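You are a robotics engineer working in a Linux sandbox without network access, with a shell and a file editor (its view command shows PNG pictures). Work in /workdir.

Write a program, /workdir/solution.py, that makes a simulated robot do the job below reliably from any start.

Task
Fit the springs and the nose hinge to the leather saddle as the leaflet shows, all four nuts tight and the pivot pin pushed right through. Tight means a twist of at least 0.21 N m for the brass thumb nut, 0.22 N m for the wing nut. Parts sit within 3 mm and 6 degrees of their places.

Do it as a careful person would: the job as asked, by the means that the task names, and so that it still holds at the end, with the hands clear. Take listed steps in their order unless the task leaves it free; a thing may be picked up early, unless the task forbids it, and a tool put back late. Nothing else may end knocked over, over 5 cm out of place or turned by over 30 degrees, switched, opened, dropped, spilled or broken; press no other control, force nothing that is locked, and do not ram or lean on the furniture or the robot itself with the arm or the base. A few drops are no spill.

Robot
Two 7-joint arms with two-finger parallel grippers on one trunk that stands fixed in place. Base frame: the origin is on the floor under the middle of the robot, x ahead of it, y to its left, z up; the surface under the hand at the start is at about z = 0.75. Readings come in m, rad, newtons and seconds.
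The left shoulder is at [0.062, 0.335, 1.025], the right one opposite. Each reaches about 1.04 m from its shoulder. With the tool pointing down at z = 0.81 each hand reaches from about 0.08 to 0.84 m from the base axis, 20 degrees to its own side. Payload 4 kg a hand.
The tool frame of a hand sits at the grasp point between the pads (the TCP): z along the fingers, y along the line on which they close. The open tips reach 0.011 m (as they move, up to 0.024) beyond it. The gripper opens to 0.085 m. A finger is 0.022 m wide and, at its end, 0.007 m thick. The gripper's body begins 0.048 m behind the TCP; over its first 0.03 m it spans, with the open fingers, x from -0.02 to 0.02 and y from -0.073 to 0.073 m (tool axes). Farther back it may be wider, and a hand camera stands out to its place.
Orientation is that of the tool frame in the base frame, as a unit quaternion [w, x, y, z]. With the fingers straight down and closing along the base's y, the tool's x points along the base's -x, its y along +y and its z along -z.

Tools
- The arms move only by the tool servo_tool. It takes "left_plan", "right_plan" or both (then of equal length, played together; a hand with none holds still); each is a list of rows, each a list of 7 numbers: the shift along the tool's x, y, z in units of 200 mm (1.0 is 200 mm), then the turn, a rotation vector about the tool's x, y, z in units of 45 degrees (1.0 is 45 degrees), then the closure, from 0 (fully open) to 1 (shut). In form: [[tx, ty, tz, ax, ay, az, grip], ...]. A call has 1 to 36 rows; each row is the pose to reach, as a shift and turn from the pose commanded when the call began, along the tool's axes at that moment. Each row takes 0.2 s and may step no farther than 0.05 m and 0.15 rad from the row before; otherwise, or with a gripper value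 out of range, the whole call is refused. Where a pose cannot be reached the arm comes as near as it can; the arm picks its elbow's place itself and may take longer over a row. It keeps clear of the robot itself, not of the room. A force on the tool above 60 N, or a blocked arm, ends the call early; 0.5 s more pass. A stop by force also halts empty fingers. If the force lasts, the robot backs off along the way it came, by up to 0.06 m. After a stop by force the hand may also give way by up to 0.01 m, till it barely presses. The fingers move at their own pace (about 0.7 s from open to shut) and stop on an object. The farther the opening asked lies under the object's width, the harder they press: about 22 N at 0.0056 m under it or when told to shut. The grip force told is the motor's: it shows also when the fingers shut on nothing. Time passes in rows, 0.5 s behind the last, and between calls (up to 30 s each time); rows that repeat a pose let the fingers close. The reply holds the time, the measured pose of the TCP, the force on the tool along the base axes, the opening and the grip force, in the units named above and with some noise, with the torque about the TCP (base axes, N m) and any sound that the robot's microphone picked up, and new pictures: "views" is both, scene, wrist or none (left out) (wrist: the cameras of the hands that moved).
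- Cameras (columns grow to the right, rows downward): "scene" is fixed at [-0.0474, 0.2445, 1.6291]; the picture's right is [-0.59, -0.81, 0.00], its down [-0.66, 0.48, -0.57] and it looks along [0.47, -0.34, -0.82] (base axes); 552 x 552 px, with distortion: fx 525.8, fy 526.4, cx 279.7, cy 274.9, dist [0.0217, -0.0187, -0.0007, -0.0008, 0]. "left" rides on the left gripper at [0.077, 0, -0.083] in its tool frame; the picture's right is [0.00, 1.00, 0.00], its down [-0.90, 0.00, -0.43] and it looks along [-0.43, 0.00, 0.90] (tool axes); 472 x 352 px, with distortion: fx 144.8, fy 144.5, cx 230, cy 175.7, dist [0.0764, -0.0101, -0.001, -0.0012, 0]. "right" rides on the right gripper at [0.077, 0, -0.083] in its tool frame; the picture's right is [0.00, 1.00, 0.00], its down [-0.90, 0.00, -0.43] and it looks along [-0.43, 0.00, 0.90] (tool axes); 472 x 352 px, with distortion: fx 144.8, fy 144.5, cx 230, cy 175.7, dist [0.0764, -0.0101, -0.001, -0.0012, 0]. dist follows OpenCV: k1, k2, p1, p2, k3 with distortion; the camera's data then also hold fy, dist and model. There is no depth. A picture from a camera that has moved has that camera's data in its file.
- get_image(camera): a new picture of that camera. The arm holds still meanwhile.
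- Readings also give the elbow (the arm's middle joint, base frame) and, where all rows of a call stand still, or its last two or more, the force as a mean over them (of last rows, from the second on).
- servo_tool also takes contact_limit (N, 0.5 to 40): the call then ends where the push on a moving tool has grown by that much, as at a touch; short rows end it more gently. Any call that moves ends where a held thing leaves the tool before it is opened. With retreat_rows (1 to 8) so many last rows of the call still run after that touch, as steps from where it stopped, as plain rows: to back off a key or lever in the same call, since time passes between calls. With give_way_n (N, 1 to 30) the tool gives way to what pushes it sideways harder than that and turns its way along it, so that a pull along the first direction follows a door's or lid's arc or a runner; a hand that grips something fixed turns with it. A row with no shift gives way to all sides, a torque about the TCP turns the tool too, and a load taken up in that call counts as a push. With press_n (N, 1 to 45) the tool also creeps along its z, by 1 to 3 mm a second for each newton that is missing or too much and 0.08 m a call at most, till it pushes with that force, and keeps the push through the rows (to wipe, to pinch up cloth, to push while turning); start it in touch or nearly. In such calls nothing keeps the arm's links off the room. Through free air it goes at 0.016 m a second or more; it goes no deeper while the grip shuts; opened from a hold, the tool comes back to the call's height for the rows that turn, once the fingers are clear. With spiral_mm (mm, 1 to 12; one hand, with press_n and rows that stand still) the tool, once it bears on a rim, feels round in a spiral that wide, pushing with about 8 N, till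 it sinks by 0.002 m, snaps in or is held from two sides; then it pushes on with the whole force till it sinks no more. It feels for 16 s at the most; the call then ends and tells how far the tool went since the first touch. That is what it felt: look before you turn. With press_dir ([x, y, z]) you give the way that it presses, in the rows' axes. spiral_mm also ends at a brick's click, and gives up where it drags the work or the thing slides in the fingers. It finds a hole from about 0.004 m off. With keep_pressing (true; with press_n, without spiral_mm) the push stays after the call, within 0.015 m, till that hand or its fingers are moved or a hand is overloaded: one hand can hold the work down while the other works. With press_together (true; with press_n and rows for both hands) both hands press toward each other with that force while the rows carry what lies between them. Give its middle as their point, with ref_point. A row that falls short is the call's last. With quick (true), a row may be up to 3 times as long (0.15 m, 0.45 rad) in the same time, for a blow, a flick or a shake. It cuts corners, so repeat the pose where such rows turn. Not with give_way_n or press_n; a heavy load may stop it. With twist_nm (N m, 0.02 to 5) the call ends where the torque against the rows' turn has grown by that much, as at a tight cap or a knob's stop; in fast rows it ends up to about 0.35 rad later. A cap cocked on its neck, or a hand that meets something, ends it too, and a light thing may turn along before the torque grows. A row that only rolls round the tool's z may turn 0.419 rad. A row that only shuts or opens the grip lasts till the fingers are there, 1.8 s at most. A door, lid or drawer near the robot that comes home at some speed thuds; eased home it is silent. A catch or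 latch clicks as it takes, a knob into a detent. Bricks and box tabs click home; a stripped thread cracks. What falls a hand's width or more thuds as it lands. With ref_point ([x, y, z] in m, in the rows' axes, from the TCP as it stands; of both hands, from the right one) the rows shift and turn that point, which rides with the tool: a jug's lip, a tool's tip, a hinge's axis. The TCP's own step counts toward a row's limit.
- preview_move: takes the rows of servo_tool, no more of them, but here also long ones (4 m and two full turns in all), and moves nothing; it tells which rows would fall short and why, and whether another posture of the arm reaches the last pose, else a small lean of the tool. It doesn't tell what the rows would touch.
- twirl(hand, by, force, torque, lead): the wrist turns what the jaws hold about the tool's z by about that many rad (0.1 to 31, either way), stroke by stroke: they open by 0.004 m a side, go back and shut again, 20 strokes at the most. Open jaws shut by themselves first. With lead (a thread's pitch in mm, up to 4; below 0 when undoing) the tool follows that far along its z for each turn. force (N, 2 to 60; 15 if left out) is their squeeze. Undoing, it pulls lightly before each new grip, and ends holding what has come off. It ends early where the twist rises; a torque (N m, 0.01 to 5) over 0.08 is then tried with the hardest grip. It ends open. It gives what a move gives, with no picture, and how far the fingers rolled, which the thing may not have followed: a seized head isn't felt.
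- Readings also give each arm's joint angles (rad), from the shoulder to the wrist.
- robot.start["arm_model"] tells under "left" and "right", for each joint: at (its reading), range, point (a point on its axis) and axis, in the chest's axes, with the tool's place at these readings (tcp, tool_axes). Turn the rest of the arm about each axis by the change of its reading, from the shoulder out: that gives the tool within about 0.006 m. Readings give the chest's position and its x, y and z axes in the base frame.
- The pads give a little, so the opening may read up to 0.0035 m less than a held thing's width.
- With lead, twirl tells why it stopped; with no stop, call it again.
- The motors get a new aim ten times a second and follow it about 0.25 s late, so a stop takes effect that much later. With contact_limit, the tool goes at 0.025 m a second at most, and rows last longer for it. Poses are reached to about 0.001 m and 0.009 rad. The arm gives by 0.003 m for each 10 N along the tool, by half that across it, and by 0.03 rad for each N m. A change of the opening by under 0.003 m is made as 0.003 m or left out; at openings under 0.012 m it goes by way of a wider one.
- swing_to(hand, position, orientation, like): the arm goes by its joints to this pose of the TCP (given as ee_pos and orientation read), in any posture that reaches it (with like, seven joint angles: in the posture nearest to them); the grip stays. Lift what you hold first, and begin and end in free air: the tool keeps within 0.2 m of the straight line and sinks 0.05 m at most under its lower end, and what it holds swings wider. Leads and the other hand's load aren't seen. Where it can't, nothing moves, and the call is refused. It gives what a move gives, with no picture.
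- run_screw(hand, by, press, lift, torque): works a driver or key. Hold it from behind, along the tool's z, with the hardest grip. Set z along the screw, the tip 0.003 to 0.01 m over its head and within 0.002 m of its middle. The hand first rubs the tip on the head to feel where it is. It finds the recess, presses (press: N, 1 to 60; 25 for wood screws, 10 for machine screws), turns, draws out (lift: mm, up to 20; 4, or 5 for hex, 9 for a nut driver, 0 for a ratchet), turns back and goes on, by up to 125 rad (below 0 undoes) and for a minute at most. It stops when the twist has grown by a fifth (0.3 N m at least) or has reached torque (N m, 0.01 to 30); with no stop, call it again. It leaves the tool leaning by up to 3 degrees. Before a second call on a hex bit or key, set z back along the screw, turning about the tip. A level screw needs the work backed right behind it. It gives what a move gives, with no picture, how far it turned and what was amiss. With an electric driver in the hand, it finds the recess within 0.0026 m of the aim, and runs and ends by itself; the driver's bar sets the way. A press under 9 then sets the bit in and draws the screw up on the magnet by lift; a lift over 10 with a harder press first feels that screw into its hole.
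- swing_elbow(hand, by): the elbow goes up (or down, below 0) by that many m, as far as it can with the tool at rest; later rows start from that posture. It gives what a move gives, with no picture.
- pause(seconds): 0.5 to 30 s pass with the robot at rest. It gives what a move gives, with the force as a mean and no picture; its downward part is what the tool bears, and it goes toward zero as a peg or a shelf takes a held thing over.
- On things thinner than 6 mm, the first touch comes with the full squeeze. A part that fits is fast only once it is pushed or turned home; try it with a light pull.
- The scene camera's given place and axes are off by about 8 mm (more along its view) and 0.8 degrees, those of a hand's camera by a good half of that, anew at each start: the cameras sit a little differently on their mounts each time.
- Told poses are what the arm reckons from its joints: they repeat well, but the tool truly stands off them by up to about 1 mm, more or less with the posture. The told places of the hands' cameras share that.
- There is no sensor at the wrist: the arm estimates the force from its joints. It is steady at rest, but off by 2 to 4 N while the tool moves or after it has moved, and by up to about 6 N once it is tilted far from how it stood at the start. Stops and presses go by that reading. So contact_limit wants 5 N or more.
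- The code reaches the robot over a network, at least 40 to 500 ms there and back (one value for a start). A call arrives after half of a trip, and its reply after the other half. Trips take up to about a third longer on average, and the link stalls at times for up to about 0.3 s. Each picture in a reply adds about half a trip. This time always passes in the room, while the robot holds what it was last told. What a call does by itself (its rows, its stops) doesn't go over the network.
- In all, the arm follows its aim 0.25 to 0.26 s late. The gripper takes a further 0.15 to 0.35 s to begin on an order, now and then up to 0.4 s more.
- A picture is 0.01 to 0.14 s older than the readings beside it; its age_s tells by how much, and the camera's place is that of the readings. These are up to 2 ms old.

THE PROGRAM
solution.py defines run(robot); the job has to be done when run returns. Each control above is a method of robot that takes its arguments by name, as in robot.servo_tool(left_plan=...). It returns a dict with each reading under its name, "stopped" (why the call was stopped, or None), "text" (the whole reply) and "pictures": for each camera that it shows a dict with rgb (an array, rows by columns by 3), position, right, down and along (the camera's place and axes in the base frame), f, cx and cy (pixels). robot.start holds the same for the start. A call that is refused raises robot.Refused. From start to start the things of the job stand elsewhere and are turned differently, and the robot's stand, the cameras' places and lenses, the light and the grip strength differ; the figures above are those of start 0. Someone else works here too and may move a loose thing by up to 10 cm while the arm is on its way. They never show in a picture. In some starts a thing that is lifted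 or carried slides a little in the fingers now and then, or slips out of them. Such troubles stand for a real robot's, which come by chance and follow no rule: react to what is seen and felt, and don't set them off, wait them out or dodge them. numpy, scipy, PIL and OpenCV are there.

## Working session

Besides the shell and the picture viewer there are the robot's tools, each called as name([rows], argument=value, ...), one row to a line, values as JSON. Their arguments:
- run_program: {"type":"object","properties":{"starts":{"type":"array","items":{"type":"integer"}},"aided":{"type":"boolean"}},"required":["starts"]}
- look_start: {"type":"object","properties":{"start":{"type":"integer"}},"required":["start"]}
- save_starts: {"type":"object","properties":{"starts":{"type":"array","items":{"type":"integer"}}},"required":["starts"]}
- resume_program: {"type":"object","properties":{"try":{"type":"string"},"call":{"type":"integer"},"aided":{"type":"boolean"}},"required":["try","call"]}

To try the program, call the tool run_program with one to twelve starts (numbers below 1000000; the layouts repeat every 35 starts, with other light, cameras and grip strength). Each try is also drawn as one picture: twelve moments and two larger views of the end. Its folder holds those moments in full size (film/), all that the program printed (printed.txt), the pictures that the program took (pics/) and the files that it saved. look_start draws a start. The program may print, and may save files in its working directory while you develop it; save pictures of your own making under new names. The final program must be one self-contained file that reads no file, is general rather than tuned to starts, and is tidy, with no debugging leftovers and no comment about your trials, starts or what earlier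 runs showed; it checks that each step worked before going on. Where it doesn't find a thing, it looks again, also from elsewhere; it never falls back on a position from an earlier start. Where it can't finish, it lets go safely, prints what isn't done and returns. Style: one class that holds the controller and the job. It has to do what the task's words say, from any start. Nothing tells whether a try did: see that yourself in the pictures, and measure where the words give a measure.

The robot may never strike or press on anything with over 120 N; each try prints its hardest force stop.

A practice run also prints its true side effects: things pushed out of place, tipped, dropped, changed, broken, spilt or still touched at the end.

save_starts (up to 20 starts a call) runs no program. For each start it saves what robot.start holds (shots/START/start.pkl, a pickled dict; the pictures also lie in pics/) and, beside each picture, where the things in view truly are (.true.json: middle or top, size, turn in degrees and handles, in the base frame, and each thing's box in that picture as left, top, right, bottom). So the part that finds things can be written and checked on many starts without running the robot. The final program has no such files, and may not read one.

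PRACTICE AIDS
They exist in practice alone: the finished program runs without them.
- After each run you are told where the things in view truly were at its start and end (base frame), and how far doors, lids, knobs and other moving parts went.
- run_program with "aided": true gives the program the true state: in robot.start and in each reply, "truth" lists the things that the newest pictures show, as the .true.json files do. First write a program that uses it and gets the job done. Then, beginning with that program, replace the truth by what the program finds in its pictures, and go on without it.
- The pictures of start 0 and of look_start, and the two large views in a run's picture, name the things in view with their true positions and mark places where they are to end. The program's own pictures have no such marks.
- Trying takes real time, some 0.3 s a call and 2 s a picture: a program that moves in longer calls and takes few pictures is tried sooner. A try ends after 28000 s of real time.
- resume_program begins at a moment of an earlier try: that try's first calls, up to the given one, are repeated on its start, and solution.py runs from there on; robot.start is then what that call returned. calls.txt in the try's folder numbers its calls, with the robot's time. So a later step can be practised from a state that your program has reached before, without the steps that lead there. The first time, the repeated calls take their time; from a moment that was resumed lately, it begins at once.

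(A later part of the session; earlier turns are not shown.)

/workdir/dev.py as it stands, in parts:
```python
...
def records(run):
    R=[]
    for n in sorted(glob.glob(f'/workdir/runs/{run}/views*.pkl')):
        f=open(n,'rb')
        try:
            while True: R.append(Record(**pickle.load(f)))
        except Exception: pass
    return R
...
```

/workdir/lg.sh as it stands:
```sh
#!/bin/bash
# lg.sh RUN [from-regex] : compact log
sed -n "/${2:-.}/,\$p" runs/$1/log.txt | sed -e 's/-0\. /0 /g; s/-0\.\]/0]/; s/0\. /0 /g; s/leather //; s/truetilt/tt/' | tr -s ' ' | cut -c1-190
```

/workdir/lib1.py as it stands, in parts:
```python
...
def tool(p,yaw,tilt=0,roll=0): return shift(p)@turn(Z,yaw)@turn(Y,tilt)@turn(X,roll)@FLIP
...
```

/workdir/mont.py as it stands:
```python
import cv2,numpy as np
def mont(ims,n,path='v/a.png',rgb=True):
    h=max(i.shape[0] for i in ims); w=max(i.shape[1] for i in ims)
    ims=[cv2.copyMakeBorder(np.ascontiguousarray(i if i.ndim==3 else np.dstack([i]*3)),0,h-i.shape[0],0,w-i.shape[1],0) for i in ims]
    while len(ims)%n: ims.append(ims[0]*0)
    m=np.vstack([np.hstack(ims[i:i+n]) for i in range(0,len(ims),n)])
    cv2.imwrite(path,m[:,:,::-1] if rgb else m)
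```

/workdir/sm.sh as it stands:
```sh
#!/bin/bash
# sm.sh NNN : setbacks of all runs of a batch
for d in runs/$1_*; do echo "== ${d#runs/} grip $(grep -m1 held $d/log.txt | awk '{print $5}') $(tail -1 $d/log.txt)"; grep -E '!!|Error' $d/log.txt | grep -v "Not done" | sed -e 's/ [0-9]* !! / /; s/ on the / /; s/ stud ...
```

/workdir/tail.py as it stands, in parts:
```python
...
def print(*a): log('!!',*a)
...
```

run_program(starts=[226,227,230,234,235,236,237,238,240,242,243,222], aided=true)

```text
start 226: the program ran to its end; ended at 2365 s after 1003 calls; force stops 0; side effects: none; picture: runs/060_start226/film.png
truly, at the start (base frame, m): coil spring middle [0.575, 0.105, 0.794], turned -90.0 degrees; spring cup middle [0.673, -0.005, 0.757], turned 116.0 degrees; thick leather washer middle [0.44, 0.17, 0.77], turned -90.0 degrees; coil spring middle [0.724, 0.149, 0.784], turned -24.0 degrees; spring cup middle [0.673, 0.223, 0.757], turned 149.0 degrees; thick leather washer middle [0.44, 0.105, 0.77], turned -90.0 degrees; spring cross bar middle [0.516, -0.507, 0.784], turned -12.0 degrees; thick leather washer middle [0.375, 0.17, 0.77], turned -90.0 degrees; hinge spacer middle [0.305, 0.202, 0.755], turned 65.0 degrees; thick leather washer middle [0.375, 0.105, 0.77], turned -90.0 degrees; hinge spacer middle [0.351, 0.259, 0.765], turned 171.0 degrees; nose hinge middle [0.486, -0.434, 0.782], turned -102.0 degrees; pivot block middle [0.415, -0.327, 0.787], turned -122.0 degrees; pivot pin middle [0.629, -0.41, 0.78], turned -102.0 degrees; brass thumb nut middle [0.575, 0.247, 0.767], turned -90.0 degrees; brass thumb nut middle [0.507, 0.247, 0.767], turned -90.0 degrees
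truly, at the end (base frame, m): coil spring middle [0.555, -0.197, 0.833], turned 145.0 degrees; spring cup middle [0.554, -0.196, 0.868], turned 114.0 degrees; coil spring middle [0.555, -0.047, 0.833], turned -27.0 degrees; spring cup middle [0.555, -0.046, 0.868], turned -173.0 degrees; thick leather washer middle [0.476, -0.121, 0.799], turned -101.0 degrees; spring cross bar middle [0.556, -0.121, 0.897], turned -90.0 degrees; thick leather washer middle [0.555, -0.046, 0.878], turned -81.0 degrees; thick leather washer middle [0.421, -0.12, 0.799], turned 171.0 degrees; nose hinge middle [0.422, -0.121, 0.827], turned -91.0 degrees; pivot block middle [0.366, -0.12, 0.844], turned 91.0 degrees; pivot pin middle [0.367, -0.125, 0.829], turned -89.0 degrees; brass thumb nut middle [0.555, -0.196, 0.894], turned -68.0 degrees; brass thumb nut middle [0.555, -0.046, 0.894], turned -155.0 degrees; wing nut middle [0.477, -0.121, 0.828], turned -39.0 degrees; wing nut middle [0.421, -0.121, 0.828], turned -158.0 degrees; rib board middle [0.522, -0.432, 0.765], turned -102.0 degrees

start 227: the program ran to its end; ended at 2058 s after 902 calls; force stops 0; side effects: none; picture: runs/060_start227/film.png
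truly, at the start (base frame, m): coil spring middle [0.772, 0.176, 0.784], turned -174.0 degrees; spring cup middle [0.62, 0.285, 0.767], turned 9.0 degrees; thick leather washer middle [0.54, 0.32, 0.77], turned -90.0 degrees; coil spring middle [0.746, 0.303, 0.784], turned 46.0 degrees; spring cup middle [0.854, 0.433, 0.757], turned -29.0 degrees; thick leather washer middle [0.54, 0.255, 0.77], turned -90.0 degrees; spring cross bar middle [0.729, -0.37, 0.779], turned -7.0 degrees; thick leather washer middle [0.475, 0.32, 0.77], turned -90.0 degrees; hinge spacer middle [0.64, 0.192, 0.755], turned -13.0 degrees; thick leather washer middle [0.475, 0.255, 0.77], turned -90.0 degrees; hinge spacer middle [0.406, 0.306, 0.755], turned -168.0 degrees; nose hinge middle [0.584, -0.287, 0.782], turned -96.0 degrees; pivot block middle [0.622, -0.133, 0.777], turned -84.0 degrees; pivot pin middle [0.724, -0.247, 0.78], turned -96.0 degrees; brass thumb nut middle [0.675, 0.397, 0.767], turned -90.0 degrees; brass thumb nut middle [0.607, 0.397, 0.767], turned -90.0 degrees
truly, at the end (base frame, m): coil spring middle [0.654, -0.044, 0.833], turned 152.0 degrees; spring cup middle [0.655, -0.045, 0.868], turned 11.0 degrees; coil spring middle [0.654, 0.105, 0.833], turned 43.0 degrees; spring cup middle [0.655, 0.105, 0.868], turned -83.0 degrees; thick leather washer middle [0.577, 0.03, 0.799], turned -113.0 degrees; spring cross bar middle [0.655, 0.03, 0.897], turned -90.0 degrees; thick leather washer middle [0.52, 0.03, 0.799], turned -125.0 degrees; nose hinge middle [0.522, 0.03, 0.827], turned -91.0 degrees; pivot block middle [0.467, 0.032, 0.844], turned 89.0 degrees; pivot pin middle [0.467, 0.026, 0.828], turned -91.0 degrees; brass thumb nut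 middle [0.655, -0.045, 0.894], turned -21.0 degrees; brass thumb nut middle [0.655, 0.105, 0.894], turned 25.0 degrees; wing nut middle [0.577, 0.03, 0.828], turned 172.0 degrees; wing nut middle [0.521, 0.03, 0.828], turned 27.0 degrees; peg board middle [0.575, 0.325, 0.76], turned -90.0 degrees

start 230: the program ran to its end; ended at 1480 s after 642 calls; force stops 0; side effects: seat wing0 on the floor; picture: runs/060_start230/film.png
truly, at the start (base frame, m): coil spring middle [0.698, 0.088, 0.794], turned 54.0 degrees; spring cup middle [0.525, 0.32, 0.757], turned -7.0 degrees; thick leather washer middle [0.54, 0.17, 0.77], turned -90.0 degrees; coil spring middle [0.68, 0.194, 0.794], turned 53.0 degrees; spring cup middle [0.798, 0.022, 0.757], turned -101.0 degrees; thick leather washer middle [0.54, 0.105, 0.77], turned -90.0 degrees; spring cross bar middle [0.673, -0.551, 0.776], turned -148.0 degrees; thick leather washer middle [0.475, 0.17, 0.77], turned -90.0 degrees; hinge spacer middle [0.746, 0.159, 0.755], turned 1.0 degrees; thick leather washer middle [0.475, 0.105, 0.77], turned -90.0 degrees; hinge spacer middle [0.444, 0.041, 0.755], turned 138.0 degrees; nose hinge middle [0.509, -0.473, 0.782], turned -85.0 degrees; pivot block middle [0.544, -0.523, 0.787], turned 137.0 degrees; pivot pin middle [0.639, -0.408, 0.78], turned -85.0 degrees; brass thumb nut middle [0.675, 0.247, 0.767], turned -90.0 degrees; brass thumb nut middle [0.607, 0.247, 0.767], turned -90.0 degrees
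truly, at the end (base frame, m): coil spring middle [0.698, 0.088, 0.794], turned 54.0 degrees; spring cup middle [0.525, 0.32, 0.757], turned -7.0 degrees; thick leather washer middle [0.54, 0.17, 0.77], turned -90.0 degrees; coil spring middle [0.68, 0.194, 0.794], turned 53.0 degrees; spring cup middle [0.798, 0.022, 0.757], turned -101.0 degrees; thick leather washer middle [0.553, -0.155, 0.799], turned -66.0 degrees; spring cross bar middle [0.673, -0.551, 0.776], turned -148.0 degrees; thick leather washer middle [0.475, 0.17, 0.77], turned -90.0 degrees; thick leather washer middle [0.501, -0.177, 0.799], turned -42.0 degrees; nose hinge middle [0.503, -0.177, 0.827], turned -65.0 degrees; pivot block middle [0.544, -0.523, 0.787], turned 137.0 degrees; pivot pin middle [0.638, -0.408, 0.78], turned -86.0 degrees; brass thumb nut middle [0.675, 0.247, 0.767], turned -90.0 degrees; brass thumb nut middle [0.607, 0.247, 0.767], turned -90.0 degrees; wing nut middle [0.501, -0.177, 0.828], turned -138.0 degrees; rib board middle [0.543, -0.46, 0.765], turned -85.0 degrees

start 234: the program ran to its end; ended at 2001 s after 921 calls; force stops 0; side effects: none; picture: runs/060_start234/film.png
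truly, at the start (base frame, m): coil spring middle [0.54, 0.287, 0.794], turned -168.0 degrees; spring cup middle [0.641, 0.24, 0.757], turned 4.0 degrees; thick leather washer middle [0.428, 0.253, 0.77], turned -86.0 degrees; coil spring middle [0.665, 0.303, 0.784], turned -82.0 degrees; spring cup middle [0.669, -0.055, 0.757], turned -97.0 degrees; thick leather washer middle [0.433, 0.188, 0.77], turned -86.0 degrees; spring cross bar middle [0.635, -0.43, 0.777], turned 122.0 degrees; thick leather washer middle [0.363, 0.248, 0.77], turned -86.0 degrees; hinge spacer middle [0.707, 0.428, 0.755], turned 22.0 degrees; thick leather washer middle [0.368, 0.183, 0.77], turned -86.0 degrees; hinge spacer middle [0.421, 0.289, 0.765], turned 5.0 degrees; nose hinge middle [0.473, -0.359, 0.782], turned -68.0 degrees; pivot block middle [0.301, -0.12, 0.777], turned -176.0 degrees; pivot pin middle [0.577, -0.259, 0.78], turned -68.0 degrees; brass thumb nut middle [0.557, 0.339, 0.767], turned -86.0 degrees; brass thumb nut middle [0.489, 0.334, 0.767], turned -86.0 degrees
truly, at the end (base frame, m): coil spring middle [0.554, -0.095, 0.833], turned -170.0 degrees; spring cup middle [0.555, 0.055, 0.868], turned 11.0 degrees; coil spring middle [0.556, 0.055, 0.833], turned -85.0 degrees; spring cup middle [0.554, -0.095, 0.868], turned -90.0 degrees; thick leather washer middle [0.476, -0.021, 0.799], turned -81.0 degrees; spring cross bar middle [0.554, -0.019, 0.897], turned 90.0 degrees; thick leather washer middle [0.554, 0.054, 0.878], turned -83.0 degrees; thick leather washer middle [0.42, -0.019, 0.799], turned -42.0 degrees; nose hinge middle [0.421, -0.02, 0.827], turned -91.0 degrees; pivot block middle [0.366, -0.019, 0.844], turned 90.0 degrees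; pivot pin middle [0.366, -0.025, 0.828], turned -91.0 degrees; brass thumb nut middle [0.555, 0.055, 0.894], turned 129.0 degrees; brass thumb nut middle [0.554, -0.095, 0.894], turned -111.0 degrees; wing nut middle [0.476, -0.02, 0.828], turned -1.0 degrees; wing nut middle [0.42, -0.02, 0.828], turned 15.0 degrees; rib board middle [0.502, -0.332, 0.765], turned -70.0 degrees

start 235: the program ran to its end; ended at 2214 s after 985 calls; force stops 0; side effects: none; picture: runs/060_start235/film.png
truly, at the start (base frame, m): coil spring middle [0.809, 0.149, 0.784], turned 62.0 degrees; spring cup middle [0.7, 0.102, 0.759], turned -8.0 degrees; thick leather washer middle [0.59, 0.22, 0.77], turned -90.0 degrees; coil spring middle [0.86, 0.212, 0.784], turned 174.0 degrees; spring cup middle [0.728, 0.401, 0.757], turned 134.0 degrees; thick leather washer middle [0.59, 0.155, 0.77], turned -90.0 degrees; spring cross bar middle [0.598, -0.495, 0.772], turned 149.0 degrees; thick leather washer middle [0.525, 0.22, 0.77], turned -90.0 degrees; hinge spacer middle [0.534, 0.332, 0.765], turned 59.0 degrees; thick leather washer middle [0.525, 0.155, 0.77], turned -90.0 degrees; hinge spacer middle [0.442, 0.26, 0.755], turned 45.0 degrees; nose hinge middle [0.599, -0.36, 0.782], turned -86.0 degrees; pivot block middle [0.824, -0.116, 0.777], turned 130.0 degrees; pivot pin middle [0.729, -0.296, 0.78], turned -86.0 degrees; brass thumb nut middle [0.725, 0.297, 0.767], turned -90.0 degrees; brass thumb nut middle [0.657, 0.297, 0.767], turned -90.0 degrees
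truly, at the end (base frame, m): coil spring middle [0.705, -0.144, 0.833], turned 80.0 degrees; spring cup middle [0.705, -0.144, 0.868], turned 44.0 degrees; coil spring middle [0.704, 0.007, 0.833], turned 177.0 degrees; spring cup middle [0.704, 0.006, 0.868], turned -157.0 degrees; thick leather washer middle [0.626, -0.069, 0.799], turned -52.0 degrees; spring cross bar middle [0.705, -0.07, 0.897], turned -89.0 degrees; thick leather washer middle [0.571, -0.07, 0.799], turned 156.0 degrees; nose hinge middle [0.572, -0.07, 0.827], turned -91.0 degrees; pivot block middle [0.516, -0.069, 0.844], turned 89.0 degrees; pivot pin middle [0.517, -0.074, 0.828], turned -91.0 degrees; brass thumb nut middle [0.705, -0.144, 0.894], turned 69.0 degrees; brass thumb nut middle [0.704, 0.006, 0.894], turned 16.0 degrees; wing nut middle [0.627, -0.07, 0.828], turned 121.0 degrees; wing nut middle [0.571, -0.07, 0.828], turned 23.0 degrees

start 236: the program ran to its end; ended at 2327 s after 904 calls; force stops 0; side effects: none; picture: runs/060_start236/film.png
truly, at the start (base frame, m): coil spring middle [0.831, 0.186, 0.784], turned -113.0 degrees; spring cup middle [0.836, 0.036, 0.757], turned 121.0 degrees; thick leather washer middle [0.59, 0.17, 0.77], turned -90.0 degrees; coil spring middle [0.725, 0.175, 0.794], turned -90.0 degrees; spring cup middle [0.578, 0.347, 0.757], turned 155.0 degrees; thick leather washer middle [0.59, 0.105, 0.77], turned -90.0 degrees; spring cross bar middle [0.687, -0.56, 0.766], turned 179.0 degrees; thick leather washer middle [0.525, 0.17, 0.77], turned -90.0 degrees; hinge spacer middle [0.621, 0.273, 0.765], turned -87.0 degrees; thick leather washer middle [0.525, 0.105, 0.77], turned -90.0 degrees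; hinge spacer middle [0.535, 0.047, 0.755], turned 2.0 degrees; nose hinge middle [0.591, -0.435, 0.782], turned 108.0 degrees; pivot block middle [0.744, -0.45, 0.787], turned 165.0 degrees; pivot pin middle [0.74, -0.365, 0.78], turned -96.0 degrees; brass thumb nut middle [0.725, 0.247, 0.767], turned -90.0 degrees; brass thumb nut middle [0.657, 0.247, 0.767], turned -90.0 degrees
truly, at the end (base frame, m): coil spring middle [0.706, -0.045, 0.833], turned -111.0 degrees; spring cup middle [0.705, -0.195, 0.868], turned 112.0 degrees; thick leather washer middle [0.705, -0.196, 0.878], turned -45.0 degrees; coil spring middle [0.705, -0.196, 0.833], turned -38.0 degrees; spring cup middle [0.705, -0.046, 0.868], turned -166.0 degrees; thick leather washer middle [0.628, -0.121, 0.799], turned -79.0 degrees; spring cross bar middle [0.705, -0.12, 0.897], turned 90.0 degrees; hinge spacer middle [0.572, -0.121, 0.807], turned -85.0 degrees; thick leather washer middle [0.571, -0.121, 0.799], turned -38.0 degrees; hinge spacer middle [0.628, -0.121, 0.807], turned 22.0 degrees; nose hinge middle [0.572, -0.12, 0.827], turned -91.0 degrees; pivot block middle [0.517, -0.119, 0.844], turned 89.0 degrees; pivot pin middle [0.517, -0.124, 0.829], turned -91.0 degrees; brass thumb nut middle [0.705, -0.196, 0.894], turned -177.0 degrees; brass thumb nut middle [0.706, -0.046, 0.894], turned -171.0 degrees; wing nut middle [0.571, -0.12, 0.828], turned -73.0 degrees

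start 237: the program ran to its end; ended at 2452 s after 1107 calls; force stops 0; side effects: none; picture: runs/060_start237/film.png
truly, at the start (base frame, m): coil spring middle [0.768, 0.06, 0.784], turned -49.0 degrees; spring cup middle [0.419, 0.344, 0.757], turned -148.0 degrees; thick leather washer middle [0.54, 0.17, 0.77], turned -90.0 degrees; coil spring middle [0.76, 0.164, 0.768], turned -85.0 degrees; spring cup middle [0.411, 0.071, 0.757], turned 144.0 degrees; thick leather washer middle [0.54, 0.105, 0.77], turned -90.0 degrees; spring cross bar middle [0.741, -0.55, 0.773], turned 73.0 degrees; thick leather washer middle [0.475, 0.17, 0.77], turned -90.0 degrees; hinge spacer middle [0.669, 0.089, 0.765], turned 74.0 degrees; thick leather washer middle [0.475, 0.105, 0.77], turned -90.0 degrees; hinge spacer middle [0.752, 0.288, 0.755], turned 172.0 degrees; nose hinge middle [0.594, -0.458, 0.782], turned -72.0 degrees; pivot block middle [0.494, -0.397, 0.787], turned 112.0 degrees; pivot pin middle [0.705, -0.365, 0.78], turned -72.0 degrees; brass thumb nut middle [0.805, 0.231, 0.757], turned 59.0 degrees; brass thumb nut middle [0.607, 0.247, 0.767], turned -90.0 degrees
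truly, at the end (base frame, m): coil spring middle [0.654, -0.197, 0.833], turned -105.0 degrees; spring cup middle [0.655, -0.046, 0.868], turned -105.0 degrees; coil spring middle [0.654, -0.046, 0.833], turned -31.0 degrees; spring cup middle [0.654, -0.196, 0.868], turned 90.0 degrees; thick leather washer middle [0.576, -0.12, 0.799], turned -3.0 degrees; spring cross bar middle [0.654, -0.121, 0.897], turned 90.0 degrees; thick leather washer middle [0.521, -0.121, 0.799], turned -7.0 degrees; nose hinge middle [0.522, -0.12, 0.827], turned -91.0 degrees; pivot block middle [0.467, -0.119, 0.844], turned 90.0 degrees; pivot pin middle [0.466, -0.124, 0.828], turned -91.0 degrees; brass thumb nut middle [0.655, -0.046, 0.894], turned 174.0 degrees; brass thumb nut middle [0.654, -0.196, 0.894], turned 92.0 degrees; wing nut middle [0.521, -0.12, 0.828], turned 166.0 degrees; wing nut middle [0.577, -0.12, 0.828], turned 170.0 degrees; rib board middle [0.624, -0.438, 0.765], turned -72.0 degrees

start 238: the program ran to its end; ended at 2174 s after 1008 calls; force stops 0; side effects: none; picture: runs/060_start238/film.png
truly, at the start (base frame, m): coil spring middle [0.648, 0.12, 0.769], turned 11.0 degrees; spring cup middle [0.386, 0.332, 0.767], turned -31.0 degrees; thick leather washer middle [0.44, 0.27, 0.77], turned -90.0 degrees; coil spring middle [0.657, 0.214, 0.784], turned 90.0 degrees; spring cup middle [0.652, 0.462, 0.757], turned -78.0 degrees; thick leather washer middle [0.44, 0.205, 0.77], turned -90.0 degrees; spring cross bar middle [0.374, -0.42, 0.774], turned 101.0 degrees; thick leather washer middle [0.375, 0.27, 0.77], turned -90.0 degrees; hinge spacer middle [0.543, 0.174, 0.765], turned -118.0 degrees; thick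 leather washer middle [0.375, 0.205, 0.77], turned -90.0 degrees; hinge spacer middle [0.308, 0.188, 0.755], turned 124.0 degrees; nose hinge middle [0.454, -0.325, 0.782], turned -115.0 degrees; pivot block middle [0.56, -0.411, 0.787], turned -26.0 degrees; pivot pin middle [0.599, -0.332, 0.78], turned -115.0 degrees; brass thumb nut middle [0.575, 0.347, 0.767], turned -90.0 degrees; brass thumb nut middle [0.507, 0.347, 0.767], turned -90.0 degrees
truly, at the end (base frame, m): coil spring middle [0.555, -0.095, 0.833], turned -45.0 degrees; spring cup middle [0.555, -0.095, 0.868], turned -31.0 degrees; thick leather washer middle [0.555, -0.096, 0.878], turned -82.0 degrees; coil spring middle [0.554, 0.054, 0.833], turned 90.0 degrees; spring cup middle [0.555, 0.055, 0.868], turned -91.0 degrees; thick leather washer middle [0.477, -0.02, 0.799], turned -92.0 degrees; spring cross bar middle [0.556, -0.019, 0.897], turned 90.0 degrees; thick leather washer middle [0.555, 0.055, 0.878], turned -89.0 degrees; hinge spacer middle [0.477, -0.02, 0.807], turned -113.0 degrees; thick leather washer middle [0.421, -0.021, 0.799], turned 163.0 degrees; hinge spacer middle [0.422, -0.02, 0.807], turned 149.0 degrees; nose hinge middle [0.422, -0.02, 0.827], turned -91.0 degrees; pivot block middle [0.367, -0.018, 0.844], turned 89.0 degrees; pivot pin middle [0.367, -0.024, 0.828], turned -91.0 degrees; brass thumb nut middle [0.555, -0.095, 0.894], turned 156.0 degrees; brass thumb nut middle [0.555, 0.055, 0.894], turned -109.0 degrees

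start 240: the program ran to its end; ended at 2055 s after 943 calls; force stops 0; side effects: none; picture: runs/060_start240/film.png
truly, at the start (base frame, m): coil spring middle [0.578, 0.206, 0.794], turned 154.0 degrees; spring cup middle [0.374, 0.521, 0.757], turned 29.0 degrees; thick leather washer middle [0.417, 0.298, 0.77], turned -89.0 degrees; coil spring middle [0.576, 0.28, 0.794], turned 76.0 degrees; spring cup middle [0.689, 0.294, 0.757], turned -74.0 degrees; thick leather washer middle [0.418, 0.233, 0.77], turned -89.0 degrees; spring cross bar middle [0.466, -0.413, 0.766], turned -168.0 degrees; thick leather washer middle [0.352, 0.296, 0.77], turned -89.0 degrees; hinge spacer middle [0.663, 0.409, 0.755], turned -167.0 degrees; thick leather washer middle [0.353, 0.231, 0.77], turned -89.0 degrees; hinge spacer middle [0.308, 0.068, 0.755], turned -152.0 degrees; nose hinge middle [0.444, -0.268, 0.782], turned -88.0 degrees; pivot block middle [0.356, -0.222, 0.787], turned -105.0 degrees; pivot pin middle [0.577, -0.21, 0.78], turned -88.0 degrees; brass thumb nut middle [0.55, 0.378, 0.767], turned -89.0 degrees; brass thumb nut middle [0.482, 0.376, 0.767], turned -89.0 degrees
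truly, at the end (base frame, m): coil spring middle [0.553, -0.045, 0.833], turned 151.0 degrees; spring cup middle [0.557, 0.105, 0.868], turned 25.0 degrees; coil spring middle [0.557, 0.105, 0.833], turned 56.0 degrees; spring cup middle [0.554, -0.044, 0.868], turned -61.0 degrees; thick leather washer middle [0.476, 0.032, 0.799], turned -19.0 degrees; spring cross bar middle [0.556, 0.031, 0.897], turned -91.0 degrees; thick leather washer middle [0.556, 0.105, 0.878], turned -80.0 degrees; thick leather washer middle [0.422, 0.032, 0.799], turned -127.0 degrees; nose hinge middle [0.422, 0.033, 0.827], turned -92.0 degrees; pivot block middle [0.367, 0.035, 0.844], turned -93.0 degrees; pivot pin middle [0.367, 0.03, 0.828], turned -92.0 degrees; brass thumb nut middle [0.554, -0.045, 0.894], turned -60.0 degrees; brass thumb nut middle [0.556, 0.105, 0.894], turned -162.0 degrees; wing nut middle [0.477, 0.032, 0.828], turned 152.0 degrees; wing nut middle [0.421, 0.033, 0.828], turned 22.0 degrees; peg board middle [0.452, 0.304, 0.76], turned -89.0 degrees

start 242: the program ran to its end; ended at 2189 s after 978 calls; force stops 0; side effects: none; picture: runs/060_start242/film.png
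truly, at the start (base frame, m): coil spring middle [0.695, 0.213, 0.794], turned 33.0 degrees; spring cup middle [0.501, 0.459, 0.757], turned 30.0 degrees; thick leather washer middle [0.54, 0.27, 0.77], turned -90.0 degrees; coil spring middle [0.762, 0.27, 0.784], turned -84.0 degrees; spring cup middle [0.407, 0.159, 0.757], turned 128.0 degrees; thick leather washer middle [0.54, 0.205, 0.77], turned -90.0 degrees; spring cross bar middle [0.545, -0.478, 0.766], turned 5.0 degrees; thick leather washer middle [0.475, 0.27, 0.77], turned -90.0 degrees; hinge spacer middle [0.588, 0.141, 0.755], turned 73.0 degrees; thick leather washer middle [0.475, 0.205, 0.77], turned -90.0 degrees; hinge spacer middle [0.619, 0.456, 0.755], turned -97.0 degrees; nose hinge middle [0.604, -0.321, 0.782], turned -81.0 degrees; pivot block middle [0.436, -0.184, 0.763], turned -53.0 degrees; pivot pin middle [0.729, -0.247, 0.78], turned -81.0 degrees; brass thumb nut middle [0.745, 0.349, 0.757], turned 173.0 degrees; brass thumb nut middle [0.607, 0.347, 0.767], turned -90.0 degrees
truly, at the end (base frame, m): coil spring middle [0.656, -0.095, 0.833], turned 69.0 degrees; spring cup middle [0.655, 0.056, 0.868], turned 24.0 degrees; coil spring middle [0.655, 0.056, 0.833], turned -69.0 degrees; spring cup middle [0.655, -0.095, 0.868], turned -104.0 degrees; thick leather washer middle [0.576, -0.02, 0.799], turned -94.0 degrees; spring cross bar middle [0.655, -0.02, 0.897], turned 90.0 degrees; thick leather washer middle [0.521, -0.02, 0.799], turned -69.0 degrees; nose hinge middle [0.522, -0.02, 0.827], turned -91.0 degrees; pivot block middle [0.467, -0.019, 0.844], turned 90.0 degrees; pivot pin middle [0.467, -0.025, 0.828], turned -91.0 degrees; brass thumb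 nut middle [0.655, 0.055, 0.894], turned 53.0 degrees; brass thumb nut middle [0.655, -0.095, 0.894], turned -137.0 degrees; wing nut middle [0.577, -0.02, 0.828], turned 146.0 degrees; wing nut middle [0.521, -0.02, 0.828], turned -158.0 degrees

start 243: the program ran to its end; ended at 2053 s after 927 calls; force stops 0; side effects: none; picture: runs/060_start243/film.png
truly, at the start (base frame, m): coil spring middle [0.668, 0.163, 0.784], turned 177.0 degrees; spring cup middle [0.548, 0.241, 0.767], turned 57.0 degrees; thick leather washer middle [0.44, 0.22, 0.77], turned -90.0 degrees; coil spring middle [0.67, 0.248, 0.784], turned -163.0 degrees; spring cup middle [0.307, 0.277, 0.757], turned -90.0 degrees; thick leather washer middle [0.44, 0.155, 0.77], turned -90.0 degrees; spring cross bar middle [0.495, -0.54, 0.766], turned -169.0 degrees; thick leather washer middle [0.375, 0.22, 0.77], turned -90.0 degrees; hinge spacer middle [0.656, 0.102, 0.755], turned -17.0 degrees; thick leather washer middle [0.375, 0.155, 0.77], turned -90.0 degrees; hinge spacer middle [0.498, 0.406, 0.755], turned -94.0 degrees; nose hinge middle [0.484, -0.414, 0.782], turned -78.0 degrees; pivot block middle [0.308, -0.283, 0.777], turned 161.0 degrees; pivot pin middle [0.605, -0.333, 0.78], turned -78.0 degrees; brass thumb nut middle [0.575, 0.297, 0.767], turned -90.0 degrees; brass thumb nut middle [0.507, 0.297, 0.767], turned -90.0 degrees
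truly, at the end (base frame, m): coil spring middle [0.553, -0.145, 0.833], turned 160.0 degrees; spring cup middle [0.552, -0.144, 0.868], turned 44.0 degrees; coil spring middle [0.555, 0.006, 0.833], turned -161.0 degrees; spring cup middle [0.555, 0.006, 0.868], turned -91.0 degrees; thick leather washer middle [0.475, -0.068, 0.799], turned -172.0 degrees; spring cross bar middle [0.554, -0.07, 0.897], turned -91.0 degrees; thick leather washer middle [0.555, 0.005, 0.878], turned -92.0 degrees; nose hinge middle [0.421, -0.067, 0.827], turned -92.0 degrees; pivot block middle [0.365, -0.064, 0.844], turned -93.0 degrees; pivot pin middle [0.365, -0.07, 0.828], turned -92.0 degrees; brass thumb nut middle [0.552, -0.144, 0.894], turned 98.0 degrees; brass thumb nut middle [0.555, 0.006, 0.894], turned 114.0 degrees; wing nut middle [0.476, -0.068, 0.828], turned -18.0 degrees; wing nut middle [0.42, -0.067, 0.828], turned -161.0 degrees; rib board middle [0.516, -0.397, 0.765], turned -78.0 degrees

start 222: the program ran to its end; ended at 2074 s after 878 calls; force stops 0; side effects: none; picture: runs/060_start222/film.png
truly, at the start (base frame, m): coil spring middle [0.629, 0.083, 0.768], turned 27.0 degrees; spring cup middle [0.527, 0.422, 0.757], turned 63.0 degrees; thick leather washer middle [0.44, 0.22, 0.77], turned -90.0 degrees; coil spring middle [0.716, 0.163, 0.784], turned 17.0 degrees; spring cup middle [0.719, 0.259, 0.757], turned 8.0 degrees; thick leather washer middle [0.44, 0.155, 0.77], turned -90.0 degrees; spring cross bar middle [0.493, -0.521, 0.775], turned -141.0 degrees; thick leather washer middle [0.375, 0.22, 0.77], turned -90.0 degrees; hinge spacer middle [0.664, 0.418, 0.755], turned -169.0 degrees; thick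 leather washer middle [0.375, 0.155, 0.77], turned -90.0 degrees; hinge spacer middle [0.308, 0.158, 0.755], turned -25.0 degrees; nose hinge middle [0.481, -0.41, 0.782], turned -93.0 degrees; pivot block middle [0.605, -0.25, 0.777], turned 34.0 degrees; pivot pin middle [0.619, -0.364, 0.78], turned -93.0 degrees; brass thumb nut middle [0.575, 0.297, 0.767], turned -90.0 degrees; brass thumb nut middle [0.507, 0.297, 0.767], turned -90.0 degrees
truly, at the end (base frame, m): coil spring middle [0.555, -0.145, 0.833], turned -45.0 degrees; spring cup middle [0.555, 0.005, 0.868], turned 62.0 degrees; coil spring middle [0.555, 0.004, 0.833], turned 20.0 degrees; spring cup middle [0.554, -0.145, 0.868], turned 9.0 degrees; thick leather washer middle [0.476, -0.069, 0.799], turned -81.0 degrees; spring cross bar middle [0.556, -0.07, 0.897], turned -90.0 degrees; thick leather washer middle [0.421, -0.069, 0.799], turned 153.0 degrees; nose hinge middle [0.422, -0.069, 0.827], turned -91.0 degrees; pivot block middle [0.367, -0.067, 0.844], turned 89.0 degrees; pivot pin middle [0.366, -0.073, 0.828], turned -91.0 degrees; brass thumb nut middle [0.554, -0.145, 0.894], turned -50.0 degrees; brass thumb nut middle [0.555, 0.005, 0.894], turned -120.0 degrees; wing nut middle [0.421, -0.069, 0.828], turned 18.0 degrees; wing nut middle [0.477, -0.069, 0.828], turned -65.0 degrees; rib board middle [0.516, -0.402, 0.765], turned -93.0 degrees
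```

```bash
cd /workdir; ./sm.sh 060 | cut -c1-260; ./lg.sh 060_start230 'SEAT 5' | head -90
```

```text
== 060_start222 grip 19.7 878 2074 END real 3519
878 All parts are fitted and all four nuts are tight.
== 060_start226 grip 29.4 1003 2365 END real 3964
181 nose hinge noses: nose hinge slipped out of the fingers.
1003 All parts are fitted and all four nuts are tight.
== 060_start227 grip 34.7 902 2058 END real 3082
902 All parts are fitted and all four nuts are tight.
== 060_start230 grip 21.3 642 1480 END real 1556
331 wing nut rear nose: fingers met something beside the wing nut.
361 wing nut rear nose: wing nut slipped out of the fingers.
375 wing nut rear nose: wing nut is nowhere near its last place.
642 Giving up: wing nut rear nose could not be fitted.
== 060_start234 grip 26.6 921 2001 END real 2805
921 All parts are fitted and all four nuts are tight.
== 060_start235 grip 44.0 985 2214 END real 3621
249 wing nut front nose: wing nut seems to have moved.
259 wing nut front nose: wing nut is no longer where it was.
985 All parts are fitted and all four nuts are tight.
== 060_start236 grip 32.1 904 2326 END real 3218
904 All parts are fitted and all four nuts are tight.
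== 060_start237 grip 39.8 1107 2452 END real 3707
143 spacer front nose: spacer seems to have moved.
153 spacer front nose: spacer is no longer where it was.
392 wing nut rear nose: wing nut slipped out of the fingers.
718 spring cup left long: spring cup slipped out of the fingers.
858 thumb nut right long: thumb nut slipped out of the fingers.
1107 All parts are fitted and all four nuts are tight.
== 060_start238 grip 27.3 1008 2174 END real 3325
324 wing nut rear nose: wing nut seems to have moved.
334 wing nut rear nose: wing nut is no longer where it was.
1008 All parts are fitted and all four nuts are tight.
== 060_start240 grip 32.9 943 2055 END real 2980
134 spacer rear nose: spacer seems to have moved.
144 spacer rear nose: spacer is no longer where it was.
943 All parts are fitted and all four nuts are tight.
== 060_start242 grip 25.7 978 2189 END real 3312
742 cross bar longs: cross bar slipped out of the fingers.
978 All parts are fitted and all four nuts are tight.
== 060_start243 grip 32.3 927 2052 END real 3362
695 cross bar longs: cross bar seems to have moved.
705 cross bar longs: cross bar is no longer where it was.
927 All parts are fitted and all four nuts are tight.
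227 457 SEAT 5 wing nut on the front nose stud real 508
238 471 pinpoint wing nut 0.32 [ 501.2 -392.7 770.5] tilt 0 roll -0 pic 56
238 471 plan wing nut right seat tilt 0/0 cost -2 spare 14 fall 0 w16
243 485 push take short -0.2 calls 1 [-0.6 1.8 2.8]
245 488 held 16.8 21.5
250 505 inhand [-0.4 1.7 0.1 1.8] pic 58
250 505 saddle [ 0.2 1.2 -0.1]
253 511 push peck short 7.6 calls 2 [ 0.3 -0.6 1.8]
257 516 push peck short 4.8 calls 2 [-1.3 1.8 2.3]
304 632 stop servo_tool stopped in row 27 (right hand): the torque grew by the amount asked; the commanded pose is now the measured one
312 642 wrench True 8 0.57
314 644 SEAT 6 wing nut on the rear nose stud real 808
325 662 pinpoint wing nut 0.39 [ 373.2 -393.1 758.3] tilt 90 roll 0 pic 61
325 662 plan wing nut right down [ 429.8 -397.1 763.8] 27 tilt 0/63 cost 107 spare 7 fall 0 w38
331 684 push take short 4.3 calls 2 [0.3 2.4 2. ]
331 684 !! wing nut on the rear nose stud: the fingers met something beside the wing nut.
342 703 pinpoint wing nut 0.41 [ 373. -393.3 758.3] tilt 90 roll 0 pic 65
352 725 pinpoint wing nut 0.50 [ 375.1 -393.7 758.3] tilt 90 roll -0 pic 68
352 725 plan wing nut left down [ 429.8 -397.1 760 ] 0 tilt 40/50 cost 120 spare 7 fall 0 w38
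357 742 push take short 0.2 calls 1 [ 2.5 3.1 -0.4]
360 746 stop servo_tool stopped in row 1 (left hand): the held thing left the tool; the commanded pose is now the measured one
361 748 !! wing nut on the rear nose stud: the wing nut slipped out of the fingers.
375 771 !! wing nut on the rear nose stud: the wing nut is nowhere near its last place.
382 800 saddle [-30 -6.4 22.6]
404 848 saddle [0.4 1.1 0 ]
426 917 saddle [-0.6 -0.9 0 ]
448 962 saddle [ 0.7 0.9 0 ]
470 1032 saddle [-0.4 -1.1 0 ]
492 1077 saddle [0.4 1.3 0 ]
514 1145 saddle [-0.7 -1. 0 ]
536 1219 saddle [0.5 0.8 0 ]
558 1291 saddle [-0.4 -0.9 -0.1]
580 1337 saddle [0.5 0.9 0.1]
602 1406 saddle [-0.4 -0.9 0 ]
624 1452 saddle [0.6 1. 0 ]
642 1480 !! Giving up: the wing nut on the rear nose stud could not be fitted.
642 1480 !! Not done: wing nut on the rear nose stud, pivot block in the clevis, pivot pin through the clevis, spring on the right long stud, spring on the left long stud, spring cup on the 
642 1480 END real 1556
```

```bash
cd /workdir && cat > /tmp/r5.py <<'E'
exec(open('/workdir/dev.py').read())
R=records('060_start230')
ims=[]
for n in range(59,75):
    r=[r for r in R if r.tag=='view' and r.n==n][0]
    T={t['name']:t for t in r.truth}
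    print(n,r.call,r.side,(r.tool[:3,3]*1e3).round(),[(k,T[k]['centre'],T[k]['yaw']) for k in('nose hinge',) if k in T],[(t['centre']) for t in r.truth if t['name']=='wing nut'])
    im=r.picture['rgb'].copy(); cv2.putText(im,f'{n} {r.side} c{r.call}',(2,12),0,.5,(255,255,0)); 
    if n in (61,62,65,66,67,68,69,70,71,72,73,74): ims.append(im)
mont(ims,3)
E
python /tmp/r5.py; sed -n 328,384p runs/060_start230/calls.txt | tr '\n' ';'
```

```text
59 319 right [ 284. -437.  859.] [('nose hinge', [0.522, -0.12, 0.827], -91.0)] []
60 322 right [ 308. -319.  859.] [('nose hinge', [0.522, -0.12, 0.827], -91.0)] []
61 325 right [ 374. -394.  858.] [('nose hinge', [0.522, -0.12, 0.827], -91.0)] []
62 329 right [ 365. -384.  810.] [('nose hinge', [0.522, -0.12, 0.827], -91.0)] []
63 336 right [ 283. -436.  858.] [('nose hinge', [0.522, -0.12, 0.827], -91.0)] []
64 339 right [ 307. -319.  859.] [('nose hinge', [0.522, -0.12, 0.827], -91.0)] []
65 342 right [ 373. -393.  859.] [('nose hinge', [0.522, -0.12, 0.827], -91.0)] []
66 346 left [ 286. -344.  859.] [('nose hinge', [0.503, -0.177, 0.827], -65.0)] []
67 349 left [ 397. -296.  858.] [('nose hinge', [0.503, -0.177, 0.827], -65.0)] []
68 352 left [ 373. -393.  858.] [('nose hinge', [0.503, -0.177, 0.827], -65.0)] []
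69 356 left [ 365. -382.  812.] [('nose hinge', [0.503, -0.177, 0.827], -65.0)] []
70 369 right [ 313. -466.  950.] [('nose hinge', [0.503, -0.177, 0.827], -65.0)] []
71 372 right [ 272. -354.  950.] [('nose hinge', [0.503, -0.177, 0.827], -65.0)] []
72 375 right [ 368. -382.  950.] [('nose hinge', [0.503, -0.177, 0.827], -65.0)] []
73 380 left [639. -72. 975.] [('nose hinge', [0.503, -0.177, 0.827], -65.0)] []
74 382 left [ 639.  -73. 1019.] [('nose hinge', [0.503, -0.177, 0.827], -65.0)] []
328 677.9 s servo_tool;329 678.0 s get_image;330 682.4 s servo_tool;331 683.7 s servo_tool;332 685.1 s servo_tool;333 688.7 s servo_tool;334 695.8 s swing_to;335 697.3 s servo_tool;336 697.4 s get_image;337 699.5 s servo_tool;338 700.4 s servo_tool;339 700.5 s get_image;340 702.4 s servo_tool;341 703.2 s servo_tool;342 703.4 s get_image;343 710.7 s swing_to;344 718.2 s swing_to;345 719.1 s servo_tool;346 719.2 s get_image;347 721.4 s servo_tool;348 722.2 s servo_tool;349 722.4 s get_image;350 724.4 s servo_tool;351 725.2 s servo_tool;352 725.3 s get_image;353 734.4 s swing_to;354 735.8 s servo_tool;355 737.3 s servo_tool;356 737.4 s get_image;357 741.7 s servo_tool;358 743.5 s servo_tool;359 745.3 s servo_tool;360 745.9 s servo_tool;361 747.5 s pause;362 748.7 s servo_tool;363 749.7 s servo_tool;364 750.7 s servo_tool;365 751.7 s servo_tool;366 758.7 s swing_to;367 764.3 s swing_to;368 765.1 s servo_tool;369 765.2 s get_image;370 767.4 s servo_tool;371 768.2 s servo_tool;372 768.3 s get_image;373 770.4 s servo_tool;374 771.2 s servo_tool;375 771.4 s get_image;376 782.9 s servo_tool;377 787.2 s swing_to;378 797.1 s swing_to;379 798.9 s servo_tool;380 799.0 s get_image;381 800.4 s servo_tool;382 800.5 s get_image;383 808.0 s swing_to;384 808.8 s servo_tool;
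```

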